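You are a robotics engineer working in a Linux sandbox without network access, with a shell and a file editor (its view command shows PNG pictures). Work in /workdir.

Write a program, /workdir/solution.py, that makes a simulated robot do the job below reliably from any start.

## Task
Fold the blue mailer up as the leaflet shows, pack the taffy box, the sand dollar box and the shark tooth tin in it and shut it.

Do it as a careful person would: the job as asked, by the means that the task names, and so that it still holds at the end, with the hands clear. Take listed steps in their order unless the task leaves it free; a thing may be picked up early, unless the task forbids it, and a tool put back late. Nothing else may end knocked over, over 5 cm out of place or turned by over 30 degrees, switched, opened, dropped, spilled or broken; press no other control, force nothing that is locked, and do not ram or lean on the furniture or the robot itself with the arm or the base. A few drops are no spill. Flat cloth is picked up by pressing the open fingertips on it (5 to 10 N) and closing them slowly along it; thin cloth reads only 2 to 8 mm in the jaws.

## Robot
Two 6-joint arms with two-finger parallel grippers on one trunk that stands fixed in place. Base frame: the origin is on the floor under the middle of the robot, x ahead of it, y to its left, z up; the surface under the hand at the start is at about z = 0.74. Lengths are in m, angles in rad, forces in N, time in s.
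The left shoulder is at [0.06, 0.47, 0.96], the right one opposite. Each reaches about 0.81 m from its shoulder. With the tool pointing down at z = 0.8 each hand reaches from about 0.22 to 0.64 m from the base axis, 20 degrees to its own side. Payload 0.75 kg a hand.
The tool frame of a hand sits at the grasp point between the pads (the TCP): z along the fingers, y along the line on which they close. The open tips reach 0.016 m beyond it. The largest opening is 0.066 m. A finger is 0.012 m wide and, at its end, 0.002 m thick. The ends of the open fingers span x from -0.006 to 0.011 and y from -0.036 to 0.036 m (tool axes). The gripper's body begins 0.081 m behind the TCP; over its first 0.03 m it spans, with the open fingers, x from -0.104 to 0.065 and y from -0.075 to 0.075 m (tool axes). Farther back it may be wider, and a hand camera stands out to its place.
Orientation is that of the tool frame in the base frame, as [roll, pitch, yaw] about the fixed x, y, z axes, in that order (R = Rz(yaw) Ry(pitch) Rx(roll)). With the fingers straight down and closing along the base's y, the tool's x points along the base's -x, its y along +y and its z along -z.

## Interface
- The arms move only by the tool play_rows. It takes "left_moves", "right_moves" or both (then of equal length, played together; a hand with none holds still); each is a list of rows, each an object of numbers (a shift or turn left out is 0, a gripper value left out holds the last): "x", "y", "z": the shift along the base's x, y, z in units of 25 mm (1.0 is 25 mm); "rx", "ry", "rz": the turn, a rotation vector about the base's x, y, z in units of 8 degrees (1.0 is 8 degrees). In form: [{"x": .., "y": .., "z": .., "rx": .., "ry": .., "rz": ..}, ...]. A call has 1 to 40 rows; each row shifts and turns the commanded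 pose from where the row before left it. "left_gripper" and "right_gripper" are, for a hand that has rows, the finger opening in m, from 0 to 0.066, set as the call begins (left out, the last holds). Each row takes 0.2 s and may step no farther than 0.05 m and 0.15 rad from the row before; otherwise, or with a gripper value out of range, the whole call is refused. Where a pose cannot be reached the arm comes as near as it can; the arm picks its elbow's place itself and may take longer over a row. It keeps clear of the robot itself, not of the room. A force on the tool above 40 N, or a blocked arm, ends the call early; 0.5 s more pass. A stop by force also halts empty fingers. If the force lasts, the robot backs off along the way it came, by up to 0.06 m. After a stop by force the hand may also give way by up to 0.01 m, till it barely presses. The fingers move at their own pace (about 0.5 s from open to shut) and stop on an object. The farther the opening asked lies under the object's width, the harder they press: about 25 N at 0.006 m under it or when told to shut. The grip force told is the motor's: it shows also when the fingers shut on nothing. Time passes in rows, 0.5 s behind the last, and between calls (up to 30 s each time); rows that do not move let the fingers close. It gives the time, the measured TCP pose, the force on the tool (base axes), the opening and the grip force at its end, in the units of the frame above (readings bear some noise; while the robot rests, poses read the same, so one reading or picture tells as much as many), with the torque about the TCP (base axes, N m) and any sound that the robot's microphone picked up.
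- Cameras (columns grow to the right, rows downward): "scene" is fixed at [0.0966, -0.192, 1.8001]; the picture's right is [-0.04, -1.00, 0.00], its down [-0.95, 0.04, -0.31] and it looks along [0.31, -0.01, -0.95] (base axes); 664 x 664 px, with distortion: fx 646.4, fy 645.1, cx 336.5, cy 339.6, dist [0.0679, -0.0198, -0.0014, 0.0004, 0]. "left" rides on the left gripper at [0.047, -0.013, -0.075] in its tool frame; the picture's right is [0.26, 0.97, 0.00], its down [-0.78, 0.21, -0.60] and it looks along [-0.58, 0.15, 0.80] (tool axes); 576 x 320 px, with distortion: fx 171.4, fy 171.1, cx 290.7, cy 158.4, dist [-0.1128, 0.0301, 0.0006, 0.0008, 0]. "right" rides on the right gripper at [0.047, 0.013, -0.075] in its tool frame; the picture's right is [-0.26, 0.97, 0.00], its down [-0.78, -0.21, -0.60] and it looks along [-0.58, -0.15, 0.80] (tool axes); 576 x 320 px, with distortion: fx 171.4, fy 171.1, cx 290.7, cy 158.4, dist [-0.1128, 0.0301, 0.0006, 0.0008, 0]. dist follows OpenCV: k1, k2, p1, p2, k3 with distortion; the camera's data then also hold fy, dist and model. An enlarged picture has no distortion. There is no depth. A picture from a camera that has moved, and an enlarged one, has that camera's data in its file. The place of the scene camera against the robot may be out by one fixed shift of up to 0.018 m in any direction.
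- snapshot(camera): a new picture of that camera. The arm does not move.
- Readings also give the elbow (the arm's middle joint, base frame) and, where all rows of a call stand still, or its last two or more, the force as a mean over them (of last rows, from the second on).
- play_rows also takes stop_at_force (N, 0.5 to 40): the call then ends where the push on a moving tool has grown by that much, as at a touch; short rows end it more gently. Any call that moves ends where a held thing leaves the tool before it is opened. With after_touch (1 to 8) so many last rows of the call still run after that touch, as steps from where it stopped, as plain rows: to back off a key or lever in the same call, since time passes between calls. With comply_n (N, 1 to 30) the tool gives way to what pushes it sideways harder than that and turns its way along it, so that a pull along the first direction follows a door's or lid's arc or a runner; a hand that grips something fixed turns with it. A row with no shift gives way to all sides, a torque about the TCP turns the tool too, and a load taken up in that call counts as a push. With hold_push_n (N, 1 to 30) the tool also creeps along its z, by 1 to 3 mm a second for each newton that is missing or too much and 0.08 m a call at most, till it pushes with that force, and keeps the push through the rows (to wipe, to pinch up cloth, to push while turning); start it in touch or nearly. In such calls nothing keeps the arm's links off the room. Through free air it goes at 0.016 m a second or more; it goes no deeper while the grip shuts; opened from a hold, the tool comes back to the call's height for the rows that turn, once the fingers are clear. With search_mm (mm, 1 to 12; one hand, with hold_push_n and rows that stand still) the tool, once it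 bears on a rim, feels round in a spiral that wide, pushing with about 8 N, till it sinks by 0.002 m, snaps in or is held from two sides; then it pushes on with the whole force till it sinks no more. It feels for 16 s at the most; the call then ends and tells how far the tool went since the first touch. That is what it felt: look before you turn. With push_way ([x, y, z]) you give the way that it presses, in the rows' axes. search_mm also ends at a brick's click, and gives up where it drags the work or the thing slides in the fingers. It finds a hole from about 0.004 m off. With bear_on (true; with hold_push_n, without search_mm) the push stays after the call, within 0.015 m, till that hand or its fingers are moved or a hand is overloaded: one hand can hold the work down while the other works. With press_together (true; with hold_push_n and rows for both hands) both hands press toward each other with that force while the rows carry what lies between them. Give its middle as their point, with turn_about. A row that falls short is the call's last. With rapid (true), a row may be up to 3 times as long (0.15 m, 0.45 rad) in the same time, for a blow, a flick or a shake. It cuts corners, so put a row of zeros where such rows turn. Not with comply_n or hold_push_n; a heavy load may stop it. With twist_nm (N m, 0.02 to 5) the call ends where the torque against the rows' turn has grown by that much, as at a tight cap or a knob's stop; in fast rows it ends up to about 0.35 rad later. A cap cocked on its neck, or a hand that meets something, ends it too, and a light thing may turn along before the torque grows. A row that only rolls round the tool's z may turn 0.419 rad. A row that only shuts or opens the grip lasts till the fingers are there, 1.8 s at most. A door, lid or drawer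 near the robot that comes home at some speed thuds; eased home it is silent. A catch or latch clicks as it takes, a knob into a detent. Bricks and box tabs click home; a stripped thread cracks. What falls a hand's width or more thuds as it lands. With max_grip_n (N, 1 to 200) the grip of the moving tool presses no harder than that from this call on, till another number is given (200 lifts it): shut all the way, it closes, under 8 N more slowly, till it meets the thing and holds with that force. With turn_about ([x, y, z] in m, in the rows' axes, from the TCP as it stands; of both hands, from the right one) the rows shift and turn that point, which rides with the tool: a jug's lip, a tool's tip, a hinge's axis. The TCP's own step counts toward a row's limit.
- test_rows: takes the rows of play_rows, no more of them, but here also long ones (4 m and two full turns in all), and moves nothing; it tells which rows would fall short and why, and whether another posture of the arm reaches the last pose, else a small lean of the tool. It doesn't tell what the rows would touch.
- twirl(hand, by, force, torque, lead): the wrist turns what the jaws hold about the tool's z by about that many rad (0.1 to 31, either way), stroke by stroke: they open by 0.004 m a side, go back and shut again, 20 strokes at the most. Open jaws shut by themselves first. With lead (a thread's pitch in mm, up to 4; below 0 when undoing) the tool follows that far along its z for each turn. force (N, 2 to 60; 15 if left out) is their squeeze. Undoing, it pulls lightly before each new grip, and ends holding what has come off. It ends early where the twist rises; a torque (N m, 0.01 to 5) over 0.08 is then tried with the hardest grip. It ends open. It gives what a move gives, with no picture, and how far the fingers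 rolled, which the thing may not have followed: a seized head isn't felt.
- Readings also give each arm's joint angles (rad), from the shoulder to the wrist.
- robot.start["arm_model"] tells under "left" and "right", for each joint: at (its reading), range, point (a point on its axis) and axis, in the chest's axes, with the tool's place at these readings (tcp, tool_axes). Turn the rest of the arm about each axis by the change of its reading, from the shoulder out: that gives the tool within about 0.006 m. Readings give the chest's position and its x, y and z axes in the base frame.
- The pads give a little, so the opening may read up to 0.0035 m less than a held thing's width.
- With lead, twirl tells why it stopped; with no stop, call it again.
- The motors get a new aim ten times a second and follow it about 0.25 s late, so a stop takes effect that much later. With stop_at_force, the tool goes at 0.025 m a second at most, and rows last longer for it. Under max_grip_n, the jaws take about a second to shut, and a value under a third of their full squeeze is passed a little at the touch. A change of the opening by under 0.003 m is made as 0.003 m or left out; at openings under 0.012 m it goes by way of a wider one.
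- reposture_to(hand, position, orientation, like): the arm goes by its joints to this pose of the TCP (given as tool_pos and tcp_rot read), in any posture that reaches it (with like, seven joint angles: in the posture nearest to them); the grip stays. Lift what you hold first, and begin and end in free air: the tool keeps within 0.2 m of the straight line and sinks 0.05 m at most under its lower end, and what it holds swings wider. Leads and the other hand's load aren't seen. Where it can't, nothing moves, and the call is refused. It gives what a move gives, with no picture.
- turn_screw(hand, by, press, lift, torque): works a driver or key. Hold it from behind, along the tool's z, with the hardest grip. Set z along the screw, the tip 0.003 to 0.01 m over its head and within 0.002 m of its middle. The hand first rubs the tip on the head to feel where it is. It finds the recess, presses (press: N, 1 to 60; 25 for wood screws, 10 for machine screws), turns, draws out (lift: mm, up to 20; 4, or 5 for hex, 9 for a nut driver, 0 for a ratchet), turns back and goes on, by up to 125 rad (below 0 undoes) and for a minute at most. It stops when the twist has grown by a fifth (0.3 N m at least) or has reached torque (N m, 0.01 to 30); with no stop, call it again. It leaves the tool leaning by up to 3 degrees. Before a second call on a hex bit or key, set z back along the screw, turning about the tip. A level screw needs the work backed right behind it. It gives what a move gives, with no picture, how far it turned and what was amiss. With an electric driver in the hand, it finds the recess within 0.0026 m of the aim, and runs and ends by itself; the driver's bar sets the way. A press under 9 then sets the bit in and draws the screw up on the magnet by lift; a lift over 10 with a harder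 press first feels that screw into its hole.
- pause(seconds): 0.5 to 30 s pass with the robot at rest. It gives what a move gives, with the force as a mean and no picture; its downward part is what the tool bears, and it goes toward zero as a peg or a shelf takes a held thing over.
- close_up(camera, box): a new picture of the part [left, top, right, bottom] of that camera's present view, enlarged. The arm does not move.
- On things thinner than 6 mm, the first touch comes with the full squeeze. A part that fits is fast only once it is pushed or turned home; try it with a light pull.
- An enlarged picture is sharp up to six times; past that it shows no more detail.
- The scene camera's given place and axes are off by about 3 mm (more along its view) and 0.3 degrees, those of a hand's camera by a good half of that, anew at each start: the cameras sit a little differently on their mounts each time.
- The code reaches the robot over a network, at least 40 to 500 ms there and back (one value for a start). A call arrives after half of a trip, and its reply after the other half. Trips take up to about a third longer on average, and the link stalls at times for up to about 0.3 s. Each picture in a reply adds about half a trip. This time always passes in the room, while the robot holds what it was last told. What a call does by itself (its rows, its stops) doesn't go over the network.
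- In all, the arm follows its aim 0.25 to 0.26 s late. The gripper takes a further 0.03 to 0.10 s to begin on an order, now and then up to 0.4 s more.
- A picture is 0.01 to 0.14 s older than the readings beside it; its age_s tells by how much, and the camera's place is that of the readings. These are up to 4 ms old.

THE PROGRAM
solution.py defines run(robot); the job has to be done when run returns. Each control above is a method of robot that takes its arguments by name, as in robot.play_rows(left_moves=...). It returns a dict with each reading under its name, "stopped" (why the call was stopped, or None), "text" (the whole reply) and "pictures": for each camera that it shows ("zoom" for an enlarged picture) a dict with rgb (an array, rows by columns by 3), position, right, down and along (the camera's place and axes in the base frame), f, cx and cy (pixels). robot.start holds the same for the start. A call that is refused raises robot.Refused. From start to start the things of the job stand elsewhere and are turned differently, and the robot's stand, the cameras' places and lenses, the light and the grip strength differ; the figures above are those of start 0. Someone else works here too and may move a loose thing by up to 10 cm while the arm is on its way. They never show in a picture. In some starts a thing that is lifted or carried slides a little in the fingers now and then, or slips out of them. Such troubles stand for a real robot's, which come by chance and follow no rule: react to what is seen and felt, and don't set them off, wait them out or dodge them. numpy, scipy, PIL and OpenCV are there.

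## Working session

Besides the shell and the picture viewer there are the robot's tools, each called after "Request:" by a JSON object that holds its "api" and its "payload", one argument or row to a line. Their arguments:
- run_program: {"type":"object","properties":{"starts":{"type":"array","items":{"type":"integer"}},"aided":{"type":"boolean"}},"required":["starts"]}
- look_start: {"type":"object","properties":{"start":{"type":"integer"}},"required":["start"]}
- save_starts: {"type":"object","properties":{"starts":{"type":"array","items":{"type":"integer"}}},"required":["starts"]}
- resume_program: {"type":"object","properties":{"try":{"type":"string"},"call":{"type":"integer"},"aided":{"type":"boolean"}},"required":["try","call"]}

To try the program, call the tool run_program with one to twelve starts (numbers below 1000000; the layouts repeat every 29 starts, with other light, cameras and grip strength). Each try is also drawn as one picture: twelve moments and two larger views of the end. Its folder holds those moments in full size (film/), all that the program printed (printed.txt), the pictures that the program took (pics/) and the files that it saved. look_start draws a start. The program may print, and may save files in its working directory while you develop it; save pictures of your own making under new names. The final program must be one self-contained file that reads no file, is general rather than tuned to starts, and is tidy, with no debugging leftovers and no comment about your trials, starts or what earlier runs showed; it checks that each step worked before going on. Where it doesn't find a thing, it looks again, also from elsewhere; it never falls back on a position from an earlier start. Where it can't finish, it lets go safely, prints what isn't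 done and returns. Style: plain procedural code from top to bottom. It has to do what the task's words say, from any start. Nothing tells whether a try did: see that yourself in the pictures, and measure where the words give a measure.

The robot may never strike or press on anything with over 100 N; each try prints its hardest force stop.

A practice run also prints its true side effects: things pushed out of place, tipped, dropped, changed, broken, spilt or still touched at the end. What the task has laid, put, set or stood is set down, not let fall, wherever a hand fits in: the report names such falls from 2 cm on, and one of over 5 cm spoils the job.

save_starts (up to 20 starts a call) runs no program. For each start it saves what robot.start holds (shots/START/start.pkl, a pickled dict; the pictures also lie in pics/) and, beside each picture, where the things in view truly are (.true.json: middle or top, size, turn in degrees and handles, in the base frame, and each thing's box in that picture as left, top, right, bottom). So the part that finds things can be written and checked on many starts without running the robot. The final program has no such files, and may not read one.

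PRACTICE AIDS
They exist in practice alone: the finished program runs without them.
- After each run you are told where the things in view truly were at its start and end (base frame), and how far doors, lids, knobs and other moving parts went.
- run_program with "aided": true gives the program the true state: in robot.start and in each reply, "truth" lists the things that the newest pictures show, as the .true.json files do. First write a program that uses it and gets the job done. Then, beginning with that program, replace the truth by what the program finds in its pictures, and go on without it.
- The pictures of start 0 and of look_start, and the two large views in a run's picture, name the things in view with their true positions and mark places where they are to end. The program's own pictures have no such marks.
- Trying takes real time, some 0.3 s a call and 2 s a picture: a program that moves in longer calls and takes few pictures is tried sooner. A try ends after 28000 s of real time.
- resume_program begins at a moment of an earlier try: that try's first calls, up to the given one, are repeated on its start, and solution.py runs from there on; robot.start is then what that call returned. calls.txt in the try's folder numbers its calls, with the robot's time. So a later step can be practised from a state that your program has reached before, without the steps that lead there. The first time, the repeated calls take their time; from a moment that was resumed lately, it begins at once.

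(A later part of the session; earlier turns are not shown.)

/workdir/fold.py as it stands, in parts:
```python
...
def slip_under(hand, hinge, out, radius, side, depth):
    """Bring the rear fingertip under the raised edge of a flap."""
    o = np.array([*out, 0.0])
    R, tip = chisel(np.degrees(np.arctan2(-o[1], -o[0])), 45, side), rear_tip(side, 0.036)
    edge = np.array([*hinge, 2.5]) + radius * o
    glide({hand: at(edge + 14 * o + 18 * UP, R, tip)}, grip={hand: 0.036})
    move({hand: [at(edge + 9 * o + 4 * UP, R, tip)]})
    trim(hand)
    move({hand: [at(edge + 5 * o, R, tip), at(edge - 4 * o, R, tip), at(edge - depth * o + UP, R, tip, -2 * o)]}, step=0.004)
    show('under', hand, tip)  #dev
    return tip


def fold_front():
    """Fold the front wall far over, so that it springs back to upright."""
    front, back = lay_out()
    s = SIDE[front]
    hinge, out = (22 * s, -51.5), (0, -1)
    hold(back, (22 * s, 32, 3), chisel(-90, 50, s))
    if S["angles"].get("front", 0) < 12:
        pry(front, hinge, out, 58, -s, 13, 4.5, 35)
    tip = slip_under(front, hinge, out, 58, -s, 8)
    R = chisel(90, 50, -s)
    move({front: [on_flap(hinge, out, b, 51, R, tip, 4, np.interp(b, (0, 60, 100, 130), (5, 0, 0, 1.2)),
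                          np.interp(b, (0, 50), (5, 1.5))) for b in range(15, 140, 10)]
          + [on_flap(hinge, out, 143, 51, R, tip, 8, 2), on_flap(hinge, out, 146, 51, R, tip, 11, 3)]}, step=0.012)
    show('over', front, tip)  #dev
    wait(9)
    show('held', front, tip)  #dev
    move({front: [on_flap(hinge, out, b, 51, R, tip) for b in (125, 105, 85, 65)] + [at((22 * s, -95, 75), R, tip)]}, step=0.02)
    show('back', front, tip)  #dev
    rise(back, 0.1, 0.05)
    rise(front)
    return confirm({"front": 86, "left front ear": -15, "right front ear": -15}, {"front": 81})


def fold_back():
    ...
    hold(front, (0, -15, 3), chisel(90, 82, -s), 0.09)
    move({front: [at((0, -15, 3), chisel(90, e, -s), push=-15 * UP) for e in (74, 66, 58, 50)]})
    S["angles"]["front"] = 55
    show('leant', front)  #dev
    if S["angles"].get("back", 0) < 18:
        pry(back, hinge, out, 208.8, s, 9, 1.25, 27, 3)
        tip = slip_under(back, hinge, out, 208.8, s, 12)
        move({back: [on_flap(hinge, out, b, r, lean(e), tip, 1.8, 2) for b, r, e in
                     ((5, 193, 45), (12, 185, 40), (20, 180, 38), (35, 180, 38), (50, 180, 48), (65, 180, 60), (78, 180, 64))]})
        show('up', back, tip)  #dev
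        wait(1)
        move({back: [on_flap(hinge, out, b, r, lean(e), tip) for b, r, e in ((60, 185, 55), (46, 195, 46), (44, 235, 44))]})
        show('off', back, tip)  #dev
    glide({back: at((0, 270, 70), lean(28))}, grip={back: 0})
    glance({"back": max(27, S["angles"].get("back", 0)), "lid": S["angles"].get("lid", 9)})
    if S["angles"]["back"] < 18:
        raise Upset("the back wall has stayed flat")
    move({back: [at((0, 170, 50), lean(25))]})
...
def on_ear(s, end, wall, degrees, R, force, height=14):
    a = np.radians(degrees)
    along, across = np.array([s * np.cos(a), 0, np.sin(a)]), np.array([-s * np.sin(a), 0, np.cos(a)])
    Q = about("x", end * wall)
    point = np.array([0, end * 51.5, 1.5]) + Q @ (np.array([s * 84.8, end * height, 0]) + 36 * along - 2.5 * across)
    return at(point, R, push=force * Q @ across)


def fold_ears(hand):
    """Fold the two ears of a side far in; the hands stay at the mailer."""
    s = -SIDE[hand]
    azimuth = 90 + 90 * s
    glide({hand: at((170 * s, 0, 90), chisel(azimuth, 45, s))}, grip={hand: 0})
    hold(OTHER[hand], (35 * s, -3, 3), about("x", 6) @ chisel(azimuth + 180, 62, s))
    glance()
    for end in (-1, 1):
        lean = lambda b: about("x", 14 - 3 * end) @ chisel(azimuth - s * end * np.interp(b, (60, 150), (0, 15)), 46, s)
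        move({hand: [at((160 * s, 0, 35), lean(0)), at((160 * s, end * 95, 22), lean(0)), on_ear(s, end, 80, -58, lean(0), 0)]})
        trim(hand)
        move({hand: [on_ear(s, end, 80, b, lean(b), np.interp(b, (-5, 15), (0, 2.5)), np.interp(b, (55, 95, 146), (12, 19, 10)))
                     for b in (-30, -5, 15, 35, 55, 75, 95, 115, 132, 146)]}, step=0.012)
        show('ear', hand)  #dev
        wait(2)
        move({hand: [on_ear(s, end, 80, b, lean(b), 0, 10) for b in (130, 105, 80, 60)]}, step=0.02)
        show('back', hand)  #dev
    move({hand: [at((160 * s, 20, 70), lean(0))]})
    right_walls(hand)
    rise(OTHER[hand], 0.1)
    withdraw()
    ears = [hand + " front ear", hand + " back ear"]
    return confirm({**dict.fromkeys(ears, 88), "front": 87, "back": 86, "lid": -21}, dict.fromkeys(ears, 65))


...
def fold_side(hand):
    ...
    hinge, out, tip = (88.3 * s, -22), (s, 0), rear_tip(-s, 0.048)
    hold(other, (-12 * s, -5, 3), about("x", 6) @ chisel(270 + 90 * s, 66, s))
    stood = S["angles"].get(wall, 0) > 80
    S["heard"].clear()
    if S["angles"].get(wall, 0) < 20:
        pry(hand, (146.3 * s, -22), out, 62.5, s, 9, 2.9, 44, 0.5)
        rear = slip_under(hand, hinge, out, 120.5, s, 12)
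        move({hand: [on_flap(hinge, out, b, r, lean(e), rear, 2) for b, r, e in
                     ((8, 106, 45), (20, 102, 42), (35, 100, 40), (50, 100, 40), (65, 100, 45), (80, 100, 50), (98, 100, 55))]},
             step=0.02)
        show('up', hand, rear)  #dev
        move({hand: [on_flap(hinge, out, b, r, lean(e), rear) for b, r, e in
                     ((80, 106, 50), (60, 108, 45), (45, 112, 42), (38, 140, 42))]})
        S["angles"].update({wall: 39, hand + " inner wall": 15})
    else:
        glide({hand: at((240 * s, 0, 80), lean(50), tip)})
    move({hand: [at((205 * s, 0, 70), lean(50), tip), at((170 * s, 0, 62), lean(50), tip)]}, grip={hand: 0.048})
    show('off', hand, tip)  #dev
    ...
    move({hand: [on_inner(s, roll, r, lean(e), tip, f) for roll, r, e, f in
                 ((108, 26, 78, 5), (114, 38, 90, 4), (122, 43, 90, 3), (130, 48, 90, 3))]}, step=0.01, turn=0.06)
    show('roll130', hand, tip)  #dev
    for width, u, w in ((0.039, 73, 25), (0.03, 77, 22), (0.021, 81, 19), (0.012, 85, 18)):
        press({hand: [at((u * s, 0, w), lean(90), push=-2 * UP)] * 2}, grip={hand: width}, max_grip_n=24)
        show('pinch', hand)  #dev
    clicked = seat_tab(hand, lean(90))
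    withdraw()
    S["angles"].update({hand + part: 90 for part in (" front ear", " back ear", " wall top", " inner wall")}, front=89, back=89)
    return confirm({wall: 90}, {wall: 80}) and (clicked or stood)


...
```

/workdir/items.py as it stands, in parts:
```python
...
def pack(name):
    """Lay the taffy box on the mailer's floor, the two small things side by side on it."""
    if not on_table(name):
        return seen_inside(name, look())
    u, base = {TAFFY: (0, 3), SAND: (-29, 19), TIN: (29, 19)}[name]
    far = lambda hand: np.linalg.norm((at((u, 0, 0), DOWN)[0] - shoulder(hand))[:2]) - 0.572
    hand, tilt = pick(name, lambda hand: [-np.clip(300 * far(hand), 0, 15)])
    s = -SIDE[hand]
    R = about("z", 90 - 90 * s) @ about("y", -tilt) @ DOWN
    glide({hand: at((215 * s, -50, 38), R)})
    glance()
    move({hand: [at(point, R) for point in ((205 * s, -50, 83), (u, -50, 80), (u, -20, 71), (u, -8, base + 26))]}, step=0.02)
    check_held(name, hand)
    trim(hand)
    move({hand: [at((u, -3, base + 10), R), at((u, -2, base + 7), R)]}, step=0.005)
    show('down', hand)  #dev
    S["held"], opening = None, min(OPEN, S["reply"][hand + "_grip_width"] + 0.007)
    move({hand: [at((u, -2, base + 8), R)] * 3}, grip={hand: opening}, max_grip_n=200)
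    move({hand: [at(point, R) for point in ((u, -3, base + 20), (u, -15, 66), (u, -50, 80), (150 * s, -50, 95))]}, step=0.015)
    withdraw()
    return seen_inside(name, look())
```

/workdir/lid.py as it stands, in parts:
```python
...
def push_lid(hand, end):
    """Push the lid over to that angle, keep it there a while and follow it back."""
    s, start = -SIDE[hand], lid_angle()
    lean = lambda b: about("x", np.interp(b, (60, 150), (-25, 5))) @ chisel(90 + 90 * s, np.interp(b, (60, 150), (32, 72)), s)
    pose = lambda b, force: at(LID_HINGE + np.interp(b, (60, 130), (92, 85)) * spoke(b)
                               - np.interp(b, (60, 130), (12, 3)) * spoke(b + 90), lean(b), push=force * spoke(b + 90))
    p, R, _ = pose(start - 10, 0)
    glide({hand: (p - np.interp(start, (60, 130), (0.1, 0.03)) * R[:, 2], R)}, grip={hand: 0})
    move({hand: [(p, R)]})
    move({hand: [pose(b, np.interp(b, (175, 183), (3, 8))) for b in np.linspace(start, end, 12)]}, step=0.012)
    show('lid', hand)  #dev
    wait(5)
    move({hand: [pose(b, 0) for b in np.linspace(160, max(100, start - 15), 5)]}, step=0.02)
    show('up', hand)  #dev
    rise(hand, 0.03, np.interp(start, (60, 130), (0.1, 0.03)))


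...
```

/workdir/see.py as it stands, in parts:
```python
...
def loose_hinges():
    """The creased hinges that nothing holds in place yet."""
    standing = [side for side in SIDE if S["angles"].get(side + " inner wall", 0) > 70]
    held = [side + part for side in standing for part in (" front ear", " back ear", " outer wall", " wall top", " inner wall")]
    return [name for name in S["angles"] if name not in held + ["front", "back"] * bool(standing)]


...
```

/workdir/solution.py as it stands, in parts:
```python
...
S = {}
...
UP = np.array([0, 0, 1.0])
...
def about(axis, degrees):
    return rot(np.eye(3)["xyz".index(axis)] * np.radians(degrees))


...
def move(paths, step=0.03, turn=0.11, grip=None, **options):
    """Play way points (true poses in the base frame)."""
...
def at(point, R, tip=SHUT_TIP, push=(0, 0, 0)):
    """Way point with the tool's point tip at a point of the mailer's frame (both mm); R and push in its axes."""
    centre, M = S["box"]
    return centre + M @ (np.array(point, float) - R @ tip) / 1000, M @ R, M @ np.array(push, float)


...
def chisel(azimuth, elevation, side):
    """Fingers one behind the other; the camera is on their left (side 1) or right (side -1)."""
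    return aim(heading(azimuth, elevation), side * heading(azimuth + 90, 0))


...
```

```bash
cd /workdir && python3 - <<'EOF'
def sub(f,a,b):
    s=open(f).read(); assert s.count(a)==1,(f,a,s.count(a)); open(f,'w').write(s.replace(a,b))
sub('see.py','''    held = [side + part for side in standing for part in (" front ear", " back ear", " outer wall", " wall top", " inner wall")]
''','''    parts = " front ear", " back ear", " outer wall", " wall top", " inner wall"
    held = [side + part for side in standing for part in parts]
''')
sub('items.py','''    move({hand: [at(point, R) for point in ((205 * s, -50, 83), (u, -50, 80), (u, -20, 71), (u, -8, base + 26))]}, step=0.02)
''','''    move({hand: [at(point, R) for point in ((205 * s, -50, 83), (u, -50, 80), (u, -20, 71), (u, -8, base + 26))]},
         step=0.02)
''')
sub('items.py','''    move({hand: [at(point, R) for point in ((u, -3, base + 20), (u, -15, 66), (u, -50, 80), (150 * s, -50, 95))]}, step=0.015)
''','''    move({hand: [at(point, R) for point in ((u, -3, base + 20), (u, -15, 66), (u, -50, 80), (150 * s, -50, 95))]},
         step=0.015)
''')
sub('fold.py','''    move({hand: [at(edge + 5 * o, R, tip), at(edge - 4 * o, R, tip), at(edge - depth * o + UP, R, tip, -2 * o)]}, step=0.004)
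''','''    move({hand: [at(edge + 5 * o, R, tip), at(edge - 4 * o, R, tip), at(edge - depth * o + UP, R, tip, -2 * o)]},
         step=0.004)
''')
sub('fold.py','''for b in (125, 105, 85, 65)] + [at((22 * s, -95, 75), R, tip)]}, step=0.02)
''','''for b in (125, 105, 85, 65)]
          + [at((22 * s, -95, 75), R, tip)]}, step=0.02)
''')
sub('fold.py','''(20, 180, 38), (35, 180, 38), (50, 180, 48), (65, 180, 60), (78, 180, 64))]})''','''(20, 180, 38), (35, 180, 38), (50, 180, 48), (65, 180, 60),
                      (78, 180, 64))]})''')
sub('fold.py','''at((160 * s, end * 95, 22), lean(0)), on_ear(s, end, 80, -58, lean(0), 0)]})''','''at((160 * s, end * 95, 22), lean(0)),
                     on_ear(s, end, 80, -58, lean(0), 0)]})''')
sub('fold.py','''np.interp(b, (-5, 15), (0, 2.5)), np.interp(b, (55, 95, 146), (12, 19, 10)))''','''np.interp(b, (-5, 15), (0, 2.5)),
                            np.interp(b, (55, 95, 146), (12, 19, 10)))''')
sub('fold.py','''(65, 100, 45), (80, 100, 50), (98, 100, 55))]},
             step=0.02)''','''(65, 100, 45), (80, 100, 50),
                      (98, 100, 55))]}, step=0.02)''')
sub('fold.py','''    S["angles"].update({hand + part: 90 for part in (" front ear", " back ear", " wall top", " inner wall")}, front=89, back=89)
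''','''    parts = " front ear", " back ear", " wall top", " inner wall"
    S["angles"].update({hand + part: 90 for part in parts}, front=89, back=89)
''')
sub('lid.py','''    lean = lambda b: about("x", np.interp(b, (60, 150), (-25, 5))) @ chisel(90 + 90 * s, np.interp(b, (60, 150), (32, 72)), s)
''','''    lean = lambda b: about("x", np.interp(b, (60, 150), (-25, 5))) \\
        @ chisel(90 + 90 * s, np.interp(b, (60, 150), (32, 72)), s)
''')
EOF
./B; python3 dry.py 25 | tail -1; ./F; cp solution.py old/final_1.py; python3 -c "
for s in (1035,1037,1038,1041,1057,1061,2000): print(s,s%29)"
```

```text
dry: calls 305 looks 44 time 969
unused ['run'] dups []
undefined set()
1455 lines; long: []
1035 20
1037 22
1038 23
1041 26
1057 13
1061 17
2000 28
```

Request:
{"api": "run_program", "payload": {
  "starts": [1035,1037,1038,1041,1057,1061],
  "aided": false
}}

```text
start 1035: the program ran to its end; ended at 255 s after 210 calls; force stops 0; side effects: none; picture: runs/059_start1035/film.png
truly, at the start (base frame, m): blue mailer middle [0.307, 0.006, 0.741], turned -78.0 degrees; taffy box middle [0.476, 0.253, 0.748], turned 133.0 degrees; blue mailer inside top [0.311, 0.007, 0.743], turned -78.0 degrees; sand dollar box middle [0.549, -0.234, 0.748], turned 77.0 degrees; shark tooth tin middle [0.441, -0.267, 0.748], turned -43.0 degrees; blue mailer right inner wall middle [0.346, -0.171, 0.741], turned to -0.0 degrees (shut 90.0, open 0.0); blue mailer left outer wall middle [0.283, 0.121, 0.741], turned to -0.0 degrees (shut 90.0, open 0.0); blue mailer right wall top middle [0.339, -0.14, 0.741], turned to -0.0 degrees (shut 90.0, open 0.0); blue mailer left wall top middle [0.276, 0.153, 0.741], turned to -0.0 degrees (shut 90.0,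 open 0.0); blue mailer left front ear middle [0.207, 0.095, 0.741], turned to -0.0 degrees (shut 90.0, open 0.0); blue mailer left back ear middle [0.362, 0.128, 0.741], turned to 0.0 degrees (shut 90.0, open 0.0); blue mailer front wall middle [0.229, -0.011, 0.741], turned to 0.0 degrees (shut 90.0, open 0.0); blue mailer left inner wall middle [0.269, 0.184, 0.741], turned to -0.0 degrees (shut 90.0, open 0.0); blue mailer right outer wall middle [0.332, -0.109, 0.741], turned to -0.0 degrees (shut 90.0, open 0.0); blue mailer back wall middle [0.386, 0.023, 0.741], turned to -0.0 degrees (shut 90.0, open 0.0); blue mailer right back ear middle [0.407, -0.082, 0.741], turned to 0.0 degrees (shut 90.0, open 0.0)
truly, at the end (base frame, m): blue mailer middle [0.307, 0.006, 0.741], turned -78.0 degrees; taffy box middle [0.476, 0.253, 0.748], turned 133.0 degrees; blue mailer inside top [0.311, 0.007, 0.743], turned -78.0 degrees; sand dollar box middle [0.549, -0.234, 0.748], turned 77.0 degrees; shark tooth tin middle [0.441, -0.267, 0.748], turned -43.0 degrees; blue mailer right inner wall middle [0.346, -0.171, 0.741], turned to -0.0 degrees (shut 90.0, open 0.0); blue mailer right wall top middle [0.339, -0.14, 0.741], turned to -0.0 degrees (shut 90.0, open 0.0); blue mailer left lid wing middle [0.443, 0.136, 0.741], turned to 0.0 degrees (shut 90.0, open 0.0); blue mailer left back ear middle [0.362, 0.128, 0.741], turned to 0.0 degrees (shut 90.0, open 0.0); blue mailer left inner wall middle [0.269, 0.184, 0.741], turned to -0.0 degrees (shut 90.0, open 0.0); blue mailer left wall top middle [0.276, 0.153, 0.741], turned to -0.0 degrees (shut 90.0, open 0.0); blue mailer right outer wall middle [0.332, -0.109, 0.741], turned to -0.0 degrees (shut 90.0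, open 0.0); blue mailer left outer wall middle [0.283, 0.121, 0.741], turned to -0.0 degrees (shut 90.0, open 0.0); blue mailer right back ear middle [0.407, -0.082, 0.741], turned to 0.0 degrees (shut 90.0, open 0.0); blue mailer right front ear middle [0.253, -0.115, 0.741], turned to -0.0 degrees (shut 90.0, open 0.0); blue mailer right lid wing middle [0.484, -0.056, 0.741], turned to 0.0 degrees (shut 90.0, open 0.0)
truly, parts that move: blue mailer right inner wall turns from 90 (shut) to 0 (open) degrees: -0 at the start, -0 to -0 on the way, -0 at the end; blue mailer left outer wall turns from 90 (shut) to 0 (open) degrees: -0 at the start, -0 to -0 on the way, -0 at the end; blue mailer right wall top turns from 90 (shut) to 0 (open) degrees: -0 at the start, -0 to -0 on the way, -0 at the end; blue mailer left wall top turns from 90 (shut) to 0 (open) degrees: -0 at the start, -0 to -0 on the way, -0 at the end; blue mailer left front ear turns from 90 (shut) to 0 (open) degrees: -0 at the start, -0 to -0 on the way, -0 at the end; blue mailer left back ear turns from 90 (shut) to 0 (open) degrees: 0 at the start, 0 to 0 on the way, 0 at the end; blue mailer front wall turns from 90 (shut) to 0 (open) degrees: 0 at the start, 0 to 0 on the way, 0 at the end; blue mailer left inner wall turns from 90 (shut) to 0 (open) degrees: -0 at the start, -0 to -0 on the way, -0 at the end
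Not done: finding the blank and the steps after it

start 1037: the program ran to its end; ended at 1110 s after 595 calls; force stops 0; side effects: none; picture: runs/059_start1037/film.png
truly, at the start (base frame, m): blue mailer middle [0.377, -0.021, 0.741], turned -79.0 degrees; taffy box middle [0.64, 0.272, 0.748], turned -116.0 degrees; blue mailer inside top [0.381, -0.02, 0.743], turned -79.0 degrees; sand dollar box middle [0.467, -0.342, 0.748], turned 6.0 degrees; shark tooth tin middle [0.556, -0.302, 0.748], turned 54.0 degrees; blue mailer right inner wall middle [0.412, -0.199, 0.741], turned to -0.0 degrees (shut 90.0, open 0.0); blue mailer left outer wall middle [0.355, 0.094, 0.741], turned to -0.0 degrees (shut 90.0, open 0.0); blue mailer left wall top middle [0.349, 0.126, 0.741], turned to -0.0 degrees (shut 90.0, open 0.0); blue mailer right wall top middle [0.406, -0.168, 0.741], turned to -0.0 degrees (shut 90.0, open 0.0); blue mailer left inner wall middle [0.343, 0.157, 0.741], turned to -0.0 degrees (shut 90.0, open 0.0); blue mailer right front ear middle [0.32, -0.142, 0.741], turned to -0.0 degrees (shut 90.0, open 0.0); blue mailer right outer wall middle [0.4, -0.136, 0.741], turned to -0.0 degrees (shut 90.0, open 0.0); blue mailer left front ear middle [0.279, 0.069, 0.741], turned to -0.0 degrees (shut 90.0, open 0.0); blue mailer left back ear middle [0.434, 0.1, 0.741], turned to 0.0 degrees (shut 90.0, open 0.0); blue mailer front wall middle [0.299, -0.036, 0.741], turned to 0.0 degrees (shut 90.0, open 0.0); blue mailer right back ear middle [0.476, -0.111, 0.741], turned to 0.0 degrees (shut 90.0, open 0.0)
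truly, at the end (base frame, m): blue mailer middle [0.391, -0.003, 0.742], turned -93.0 degrees; blue mailer left wall top middle [0.395, 0.082, 0.799], turned to 94.7 degrees (shut 90.0, open 0.0); blue mailer right wall top middle [0.386, -0.088, 0.799], turned to 94.9 degrees (shut 90.0, open 0.0); blue mailer left outer wall middle [0.395, 0.086, 0.771], turned to 89.5 degrees (shut 90.0, open 0.0); blue mailer left front ear middle [0.365, 0.084, 0.769], turned to 89.4 degrees (shut 90.0, open 0.0); blue mailer left lid wing middle [0.395, 0.073, 0.776], turned to 93.8 degrees (shut 90.0, open 0.0); blue mailer left inner wall middle [0.395, 0.078, 0.771], turned to 84.6 degrees (shut 90.0, open 0.0); blue mailer right outer wall middle [0.386, -0.091, 0.771], turned to 89.5 degrees (shut 90.0, open 0.0); blue mailer right inner wall middle [0.387, -0.084, 0.771], turned to 84.3 degrees (shut 90.0, open 0.0); blue mailer right lid wing middle [0.388, -0.076, 0.776], turned to 99.4 degrees (shut 90.0, open 0.0); blue mailer right front ear middle [0.357, -0.086, 0.769], turned to 89.4 degrees (shut 90.0, open 0.0); blue mailer lid middle [0.391, -0.003, 0.797], turned to 91.5 degrees (shut 90.0, open 0.0); blue mailer front wall middle [0.339, 0.0, 0.77], turned to 89.3 degrees (shut 90.0, open 0.0); blue mailer tuck flap middle [0.342, 0.0, 0.769], turned to 88.1 degrees (shut 90.0, open 0.0); blue mailer back wall middle [0.441, -0.005, 0.771], turned to 91.1 degrees (shut 90.0, open 0.0); leaflet middle [0.743, -0.34, 0.873], turned -89.0 degrees
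truly, parts that move: blue mailer right inner wall turns from 90 (shut) to 0 (open) degrees: -0 at the start, -0 to 109.2 on the way, 84.3 at the end; blue mailer left outer wall turns from 90 (shut) to 0 (open) degrees: -0 at the start, -0 to 90.4 on the way, 89.5 at the end; blue mailer left wall top turns from 90 (shut) to 0 (open) degrees: -0 at the start, -0 to 98.3 on the way, 94.7 at the end; blue mailer right wall top turns from 90 (shut) to 0 (open) degrees: -0 at the start, -0.7 to 98.2 on the way, 94.9 at the end; blue mailer left inner wall turns from 90 (shut) to 0 (open) degrees: -0 at the start, -0 to 109.6 on the way, 84.6 at the end; blue mailer right front ear turns from 90 (shut) to 0 (open) degrees: -0 at the start, -28.5 to 156.9 on the way, 89.4 at the end; blue mailer right outer wall turns from 90 (shut) to 0 (open) degrees: -0 at the start, -0 to 89.9 on the way, 89.5 at the end; blue mailer left front ear turns from 90 (shut) to 0 (open) degrees: -0 at the start, -28.5 to 160 on the way, 89.4 at the end

start 1038: the program ran to its end; ended at 1020 s after 645 calls; force stops 0; side effects: none; picture: runs/059_start1038/film.png
truly, at the start (base frame, m): blue mailer middle [0.362, 0.165, 0.741], turned -77.0 degrees; taffy box middle [0.65, 0.242, 0.748], turned -65.0 degrees; blue mailer inside top [0.366, 0.166, 0.743], turned -77.0 degrees; sand dollar box middle [0.557, -0.161, 0.748], turned 70.0 degrees; shark tooth tin middle [0.527, -0.039, 0.748], turned -8.0 degrees; blue mailer left back ear middle [0.414, 0.288, 0.741], turned to 0.0 degrees (shut 90.0, open 0.0); blue mailer left wall top middle [0.327, 0.311, 0.741], turned to -0.0 degrees (shut 90.0, open 0.0); blue mailer left outer wall middle [0.335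, 0.279, 0.741], turned to -0.0 degrees (shut 90.0, open 0.0); blue mailer left lid wing middle [0.494, 0.298, 0.741], turned to 0.0 degrees (shut 90.0, open 0.0); fire pot middle [0.42, -0.9, 0.771], turned -90.0 degrees; blue mailer left inner wall middle [0.32, 0.341, 0.741], turned to -0.0 degrees (shut 90.0, open 0.0); blue mailer back wall middle [0.44, 0.184, 0.741], turned to -0.0 degrees (shut 90.0, open 0.0); blue mailer lid middle [0.517, 0.202, 0.741], turned to -0.0 degrees (shut 90.0, open 0.0); blue mailer left front ear middle [0.26, 0.251, 0.741], turned to -0.0 degrees (shut 90.0, open 0.0); fire grate middle [0.28, -0.93, 0.765], turned -90.0 degrees; blue mailer tuck flap middle [0.59, 0.22, 0.741], turned to -0.0 degrees (shut 90.0, open 0.0)
truly, at the end (base frame, m): blue mailer middle [0.405, -0.004, 0.742], turned -96.0 degrees; blue mailer right wall top middle [0.395, -0.089, 0.799], turned to 94.9 degrees (shut 90.0, open 0.0); blue mailer left wall top middle [0.414, 0.08, 0.8], turned to 84.3 degrees (shut 90.0, open 0.0); blue mailer right outer wall middle [0.395, -0.092, 0.771], turned to 89.5 degrees (shut 90.0, open 0.0); blue mailer left front ear middle [0.385, 0.084, 0.769], turned to 89.4 degrees (shut 90.0, open 0.0); blue mailer left outer wall middle [0.415, 0.084, 0.771], turned to 89.5 degrees (shut 90.0, open 0.0); blue mailer right inner wall middle [0.396, -0.085, 0.771], turned to 84.3 degrees (shut 90.0, open 0.0); blue mailer right lid wing middle [0.398, -0.078, 0.776], turned to 98.7 degrees (shut 90.0, open 0.0); blue mailer right front ear middle [0.366, -0.086, 0.769], turned to 89.4 degrees (shut 90.0, open 0.0); blue mailer left inner wall middle [0.414, 0.077, 0.772], turned to 95.0 degrees (shut 90.0, open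 0.0); blue mailer left lid wing middle [0.414, 0.072, 0.776], turned to 91.7 degrees (shut 90.0, open 0.0); blue mailer lid middle [0.405, -0.004, 0.797], turned to 91.4 degrees (shut 90.0, open 0.0); blue mailer back wall middle [0.455, -0.01, 0.771], turned to 91.1 degrees (shut 90.0, open 0.0); blue mailer front wall middle [0.353, 0.002, 0.77], turned to 89.3 degrees (shut 90.0, open 0.0); blue mailer tuck flap middle [0.356, 0.001, 0.769], turned to 88.1 degrees (shut 90.0, open 0.0); leaflet middle [0.732, -0.276, 0.873], turned -86.0 degrees
truly, parts that move: blue mailer left back ear turns from 90 (shut) to 0 (open) degrees: 0 at the start, -32.6 to 153.5 on the way, 89.4 at the end; blue mailer left wall top turns from 90 (shut) to 0 (open) degrees: -0 at the start, -0 to 97.8 on the way, 84.3 at the end; blue mailer left outer wall turns from 90 (shut) to 0 (open) degrees: -0 at the start, -0 to 90.3 on the way, 89.5 at the end; blue mailer left lid wing turns from 90 (shut) to 0 (open) degrees: 0 at the start, -26.6 to 161.3 on the way, 91.7 at the end; blue mailer left inner wall turns from 90 (shut) to 0 (open) degrees: -0 at the start, -0 to 109.8 on the way, 95 at the end; blue mailer back wall turns from 90 (shut) to 0 (open) degrees: -0 at the start, -0 to 148.1 on the way, 91.1 at the end; blue mailer lid turns from 90 (shut) to 0 (open) degrees: -0 at the start, -50.3 to 91.5 on the way, 91.4 at the end; blue mailer left front ear turns from 90 (shut) to 0 (open) degrees: -0 at the start, -37.9 to 159.3 on the way, 89.4 at the end
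setting the shark tooth tin aside: shark tooth tin is not in the fingers

start 1041: the program ran to its end; ended at 1135 s after 604 calls; force stops 0; side effects: none; picture: runs/059_start1041/film.png
truly, at the start (base frame, m): blue mailer middle [0.347, -0.045, 0.741], turned -101.0 degrees; taffy box middle [0.61, 0.284, 0.748], turned 18.0 degrees; blue mailer inside top [0.351, -0.046, 0.743], turned -101.0 degrees; sand dollar box middle [0.623, -0.247, 0.748], turned -130.0 degrees; shark tooth tin middle [0.416, -0.274, 0.748], turned 100.0 degrees; blue mailer left outer wall middle [0.37, 0.07, 0.741], turned to -0.0 degrees (shut 90.0, open 0.0); blue mailer left wall top middle [0.376, 0.102, 0.741], turned to -0.0 degrees (shut 90.0, open 0.0); blue mailer left front ear middle [0.29, 0.075, 0.741], turned to -0.0 degrees (shut 90.0, open 0.0); blue mailer left inner wall middle [0.382, 0.132, 0.741], turned to -0.0 degrees (shut 90.0, open 0.0); blue mailer right lid wing middle [0.485, -0.173, 0.741], turned to 0.0 degrees (shut 90.0, open 0.0); blue mailer left back ear middle [0.445, 0.045, 0.741], turned to 0.0 degrees (shut 90.0, open 0.0); blue mailer right back ear middle [0.404, -0.166, 0.741], turned to 0.0 degrees (shut 90.0, open 0.0); blue mailer front wall middle [0.268, -0.03, 0.741], turned to 0.0 degrees (shut 90.0, open 0.0); blue mailer right inner wall middle [0.312, -0.223, 0.741], turned to -0.0 degrees (shut 90.0, open 0.0); blue mailer right wall top middle [0.318, -0.192, 0.741], turned to -0.0 degrees (shut 90.0, open 0.0); blue mailer back wall middle [0.426, -0.061, 0.741], turned to -0.0 degrees (shut 90.0, open 0.0)
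truly, at the end (base frame, m): blue mailer middle [0.391, -0.002, 0.741], turned -90.0 degrees; blue mailer left wall top middle [0.39, 0.083, 0.8], turned to 87.2 degrees (shut 90.0, open 0.0); blue mailer right wall top middle [0.392, -0.087, 0.799], turned to 94.5 degrees (shut 90.0, open 0.0); blue mailer left outer wall middle [0.39, 0.086, 0.771], turned to 89.5 degrees (shut 90.0, open 0.0); blue mailer right outer wall middle [0.392, -0.091, 0.771], turned to 89.5 degrees (shut 90.0, open 0.0); blue mailer left inner wall middle [0.39, 0.079, 0.772], turned to 92.1 degrees (shut 90.0, open 0.0); blue mailer left front ear middle [0.361, 0.083, 0.769], turned to 89.4 degrees (shut 90.0, open 0.0); blue mailer left lid wing middle [0.392, 0.073, 0.776], turned to 95.7 degrees (shut 90.0, open 0.0); blue mailer right front ear middle [0.362, -0.088, 0.769], turned to 89.4 degrees (shut 90.0, open 0.0); blue mailer right inner wall middle [0.392, -0.084, 0.771], turned to 84.8 degrees (shut 90.0, open 0.0); blue mailer right lid wing middle [0.393, -0.076, 0.776], turned to 99.6 degrees (shut 90.0, open 0.0); blue mailer lid middle [0.391, -0.002, 0.797], turned to 91.5 degrees (shut 90.0, open 0.0); blue mailer front wall middle [0.339, -0.003, 0.77], turned to 89.3 degrees (shut 90.0, open 0.0); blue mailer tuck flap middle [0.342, -0.003, 0.769], turned to 88.1 degrees (shut 90.0, open 0.0); blue mailer back wall middle [0.442, -0.002, 0.771], turned to 91.1 degrees (shut 90.0, open 0.0)
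truly, parts that move: blue mailer left outer wall turns from 90 (shut) to 0 (open) degrees: -0 at the start, -0 to 89.9 on the way, 89.5 at the end; blue mailer left wall top turns from 90 (shut) to 0 (open) degrees: -0 at the start, -0.8 to 95.7 on the way, 87.2 at the end; blue mailer left front ear turns from 90 (shut) to 0 (open) degrees: -0 at the start, -30.5 to 160.9 on the way, 89.4 at the end; blue mailer left inner wall turns from 90 (shut) to 0 (open) degrees: -0 at the start, -0 to 104.1 on the way, 92.1 at the end; blue mailer right lid wing turns from 90 (shut) to 0 (open) degrees: 0 at the start, 0 to 172 on the way, 99.6 at the end; blue mailer left back ear turns from 90 (shut) to 0 (open) degrees: 0 at the start, -33 to 154.2 on the way, 89.5 at the end; blue mailer right back ear turns from 90 (shut) to 0 (open) degrees: 0 at the start, -33 to 151.7 on the way, 89.5 at the end; blue mailer front wall turns from 90 (shut) to 0 (open) degrees: 0 at the start, 0 to 147.6 on the way, 89.3 at the end

start 1057: the program ran to its end; ended at 1052 s after 636 calls; force stops 0; side effects: none; picture: runs/059_start1057/film.png
truly, at the start (base frame, m): blue mailer middle [0.328, 0.069, 0.741], turned -97.0 degrees; taffy box middle [0.41, 0.367, 0.748], turned 46.0 degrees; blue mailer inside top [0.332, 0.068, 0.743], turned -97.0 degrees; sand dollar box middle [0.44, -0.159, 0.748], turned -157.0 degrees; shark tooth tin middle [0.289, -0.241, 0.748], turned -163.0 degrees; blue mailer right inner wall middle [0.305, -0.111, 0.741], turned to -0.0 degrees (shut 90.0, open 0.0); blue mailer right wall top middle [0.309, -0.08, 0.741], turned to -0.0 degrees (shut 90.0, open 0.0); blue mailer right outer wall middle [0.313, -0.048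, 0.741], turned to -0.0 degrees (shut 90.0, open 0.0); blue mailer right back ear middle [0.393, -0.048, 0.741], turned to 0.0 degrees (shut 90.0, open 0.0); blue mailer right front ear middle [0.236, -0.027, 0.741], turned to -0.0 degrees (shut 90.0, open 0.0); blue mailer right lid wing middle [0.474, -0.049, 0.741], turned to 0.0 degrees (shut 90.0, open 0.0); blue mailer back wall middle [0.408, 0.059, 0.741], turned to -0.0 degrees (shut 90.0, open 0.0); blue mailer left front ear middle [0.263, 0.186, 0.741], turned to -0.0 degrees (shut 90.0, open 0.0); blue mailer left outer wall middle [0.343, 0.186, 0.741], turned to -0.0 degrees (shut 90.0, open 0.0); blue mailer left wall top middle [0.347, 0.218, 0.741], turned to -0.0 degrees (shut 90.0, open 0.0); blue mailer left inner wall middle [0.351, 0.249, 0.741], turned to -0.0 degrees (shut 90.0, open 0.0)
truly, at the end (base frame, m): blue mailer middle [0.392, -0.002, 0.741], turned -89.0 degrees; blue mailer right wall top middle [0.393, -0.087, 0.799], turned to 94.6 degrees (shut 90.0, open 0.0); blue mailer left wall top middle [0.39, 0.083, 0.799], turned to 92.2 degrees (shut 90.0, open 0.0); blue mailer right outer wall middle [0.393, -0.091, 0.771], turned to 89.5 degrees (shut 90.0, open 0.0); blue mailer left outer wall middle [0.39, 0.086, 0.771], turned to 89.5 degrees (shut 90.0, open 0.0); blue mailer right front ear middle [0.364, -0.088, 0.769], turned to 89.4 degrees (shut 90.0, open 0.0); blue mailer right inner wall middle [0.393, -0.084, 0.771], turned to 84.7 degrees (shut 90.0, open 0.0); blue mailer right lid wing middle [0.394, -0.076, 0.776], turned to 99.0 degrees (shut 90.0, open 0.0); blue mailer left inner wall middle [0.39, 0.079, 0.771], turned to 87.1 degrees (shut 90.0, open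 0.0); blue mailer left front ear middle [0.361, 0.082, 0.769], turned to 89.4 degrees (shut 90.0, open 0.0); blue mailer left lid wing middle [0.392, 0.072, 0.776], turned to 97.4 degrees (shut 90.0, open 0.0); blue mailer lid middle [0.392, -0.002, 0.797], turned to 91.5 degrees (shut 90.0, open 0.0); blue mailer front wall middle [0.34, -0.003, 0.77], turned to 89.3 degrees (shut 90.0, open 0.0); blue mailer tuck flap middle [0.343, -0.003, 0.769], turned to 88.1 degrees (shut 90.0, open 0.0); blue mailer back wall middle [0.443, -0.001, 0.771], turned to 91.1 degrees (shut 90.0, open 0.0); leaflet middle [0.71, -0.281, 0.873], turned -96.0 degrees
truly, parts that move: blue mailer right inner wall turns from 90 (shut) to 0 (open) degrees: -0 at the start, -0 to 110.9 on the way, 84.7 at the end; blue mailer right wall top turns from 90 (shut) to 0 (open) degrees: -0 at the start, -1 to 98.3 on the way, 94.6 at the end; blue mailer right outer wall turns from 90 (shut) to 0 (open) degrees: -0 at the start, -0 to 90.1 on the way, 89.5 at the end; blue mailer right back ear turns from 90 (shut) to 0 (open) degrees: 0 at the start, -34.5 to 153.7 on the way, 89.5 at the end; blue mailer right front ear turns from 90 (shut) to 0 (open) degrees: -0 at the start, -33.4 to 157.6 on the way, 89.4 at the end; blue mailer right lid wing turns from 90 (shut) to 0 (open) degrees: 0 at the start, 0 to 172 on the way, 99 at the end; blue mailer back wall turns from 90 (shut) to 0 (open) degrees: -0 at the start, -0 to 148.5 on the way, 91.1 at the end; blue mailer left front ear turns from 90 (shut) to 0 (open) degrees: -0 at the start, -33.4 to 160.9 on the way, 89.4 at the end
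packing the shark tooth tin: shark tooth tin is not in the fingers

start 1061: the program ran to its end; ended at 1174 s after 624 calls; force stops 0; side effects: none; picture: runs/059_start1061/film.png
truly, at the start (base frame, m): blue mailer middle [0.405, 0.081, 0.741], turned -64.0 degrees; taffy box middle [0.714, 0.308, 0.748], turned -40.0 degrees; blue mailer inside top [0.409, 0.083, 0.743], turned -64.0 degrees; sand dollar box middle [0.415, -0.226, 0.748], turned -131.0 degrees; shark tooth tin middle [0.33, -0.151, 0.748], turned 108.0 degrees; blue mailer right front ear middle [0.382, -0.05, 0.741], turned to -0.0 degrees (shut 90.0, open 0.0); blue mailer right inner wall middle [0.485, -0.082, 0.741], turned to -0.0 degrees (shut 90.0, open 0.0); blue mailer right outer wall middle [0.457, -0.024, 0.741], turned to -0.0 degrees (shut 90.0, open 0.0); blue mailer front wall middle [0.333, 0.046, 0.741], turned to 0.0 degrees (shut 90.0, open 0.0); blue mailer left front ear middle [0.287, 0.143, 0.741], turned to -0.0 degrees (shut 90.0, open 0.0); blue mailer left outer wall middle [0.354, 0.187, 0.741], turned to -0.0 degrees (shut 90.0, open 0.0); blue mailer left wall top middle [0.339, 0.216, 0.741], turned to -0.0 degrees (shut 90.0, open 0.0); blue mailer left inner wall middle [0.326, 0.244, 0.741], turned to -0.0 degrees (shut 90.0, open 0.0); blue mailer left back ear middle [0.429, 0.213, 0.741], turned to 0.0 degrees (shut 90.0, open 0.0); blue mailer right back ear middle [0.524, 0.02, 0.741], turned to 0.0 degrees (shut 90.0, open 0.0); blue mailer back wall middle [0.478, 0.117, 0.741], turned to -0.0 degrees (shut 90.0, open 0.0)
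truly, at the end (base frame, m): blue mailer middle [0.383, 0.011, 0.742], turned -90.0 degrees; blue mailer left wall top middle [0.383, 0.096, 0.799], turned to 91.0 degrees (shut 90.0, open 0.0); blue mailer right wall top middle [0.383, -0.075, 0.799], turned to 94.9 degrees (shut 90.0, open 0.0); blue mailer left outer wall middle [0.383, 0.099, 0.771], turned to 89.5 degrees (shut 90.0, open 0.0); blue mailer left lid wing middle [0.384, 0.086, 0.776], turned to 93.8 degrees (shut 90.0, open 0.0); blue mailer left inner wall middle [0.383, 0.092, 0.771], turned to 88.2 degrees (shut 90.0, open 0.0); blue mailer right outer wall middle [0.383, -0.078, 0.771], turned to 89.5 degrees (shut 90.0, open 0.0); blue mailer right inner wall middle [0.383, -0.071, 0.771], turned to 84.3 degrees (shut 90.0, open 0.0); blue mailer right front ear middle [0.354, -0.074, 0.769], turned to 89.4 degrees (shut 90.0, open 0.0); blue mailer right lid wing middle [0.384, -0.063, 0.776], turned to 99.5 degrees (shut 90.0, open 0.0); blue mailer lid middle [0.383, 0.011, 0.797], turned to 91.5 degrees (shut 90.0, open 0.0); blue mailer front wall middle [0.331, 0.011, 0.77], turned to 89.3 degrees (shut 90.0, open 0.0); blue mailer tuck flap middle [0.334, 0.011, 0.77], turned to 88.1 degrees (shut 90.0, open 0.0); blue mailer back wall middle [0.434, 0.011, 0.771], turned to 91.1 degrees (shut 90.0, open 0.0); leaflet middle [0.71, -0.281, 0.873], turned -100.0 degrees
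truly, parts that move: blue mailer right front ear turns from 90 (shut) to 0 (open) degrees: -0 at the start, -37.4 to 157.1 on the way, 89.4 at the end; blue mailer right inner wall turns from 90 (shut) to 0 (open) degrees: -0 at the start, -0 to 110.2 on the way, 84.3 at the end; blue mailer right outer wall turns from 90 (shut) to 0 (open) degrees: -0 at the start, -0 to 90 on the way, 89.5 at the end; blue mailer front wall turns from 90 (shut) to 0 (open) degrees: 0 at the start, 0 to 149.1 on the way, 89.3 at the end; blue mailer left front ear turns from 90 (shut) to 0 (open) degrees: -0 at the start, -37.4 to 159.2 on the way, 89.4 at the end; blue mailer left outer wall turns from 90 (shut) to 0 (open) degrees: -0 at the start, -0 to 90 on the way, 89.5 at the end; blue mailer left wall top turns from 90 (shut) to 0 (open) degrees: -0 at the start, -0.8 to 98 on the way, 91 at the end; blue mailer left inner wall turns from 90 (shut) to 0 (open) degrees: -0 at the start, -0.1 to 110.1 on the way, 88.2 at the end
setting the sand dollar box aside: stopped in row 9 (right hand): the held thing left the tool; the commanded pose is now the measured one
```

```bash
cd /workdir && ls runs/059_start1035 && ls runs/059_start1035/pics | head -30 && ls runs/059_start1035/pics | wc -l && head -c 1500 runs/059_start1035/calls.txt
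```

```text
calls.txt
film
film.png
pics
printed.txt
solution.py
000_left.json
000_left.png
000_right.json
000_right.png
000_scene.json
000_scene.png
006_left.json
006_left.png
007_right.json
007_right.png
011_left.json
011_left.png
012_right.json
012_right.png
015_left.json
015_left.png
016_right.json
016_right.png
017_zoom.json
017_zoom.png
021_left.json
021_left.png
024_left.json
024_left.png
028_left.json
028_left.png
031_left.json
031_left.png
035_left.json
035_left.png
156
1 5.1 s play_rows
2 5.9 s reposture_to
3 6.7 s reposture_to
4 7.8 s pause
5 7.8 s snapshot
6 7.9 s snapshot
7 9.5 s play_rows
8 10.5 s pause
9 10.6 s snapshot
10 10.7 s snapshot
11 12.3 s play_rows
12 13.3 s pause
13 13.4 s snapshot
14 13.4 s snapshot
15 13.5 s close_up
16 19.8 s play_rows
17 20.8 s pause
18 20.9 s snapshot
19 23.1 s play_rows
20 24.1 s pause
21 24.2 s snapshot
22 25.8 s play_rows
23 26.8 s pause
24 26.8 s snapshot
25 29.5 s play_rows
26 30.6 s pause
27 30.6 s snapshot
28 32.4 s play_rows
29 33.5 s pause
30 33.5 s snapshot
31 36.3 s play_rows
32 37.4 s pause
33 37.4 s snapshot
34 39.2 s play_rows
35 40.4 s pause
36 40.5 s snapshot
37 42.7 s play_rows
38 43.7 s pause
39 43.8 s snapshot
40 45.6 s play_rows
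41 46.6 s pause
42 46.7 s snapshot
43 49.5 s play_rows
44 53.7 s play_rows
45 54.7 s pause
46 54.8 s snapshot
47 56.4 s play_rows
48 57.4 s pause
49 57.5 s snapshot
50 59.9 s play_rows
51 60.9 s pause
52 61.0 s snapshot
53 62.6 s play_rows
54 63.6 s pause
55 63.7 s snapshot
56 65.4 s play_rows
57 66.4 s pause
58 66.5 s snapshot
59 68.7 s play_rows
60 69.7 s pause
61 69.8 s snapshot
62 71.4 s play_rows
63 72.4 s pause
64 72.5 s snapshot
65 74.7 s play_rows
66 75.8 s pause
67 75.9 s snapshot
68 78.5 s play_rows
69 79.5 s pause
70 79.6 s snapshot
71 84.0 s play_rows
72 90.3 s play_rows
73 91.3 s pause
74 91.4 s snapshot
75 91.5 s snapshot
76 93.1 s play_rows
77 94.1 s pause
78 94.2 s snapshot
79 94.4 s snapshot
80 96.0 s play_rows
81 97.0 s pause
82 97.0 s snaps
```

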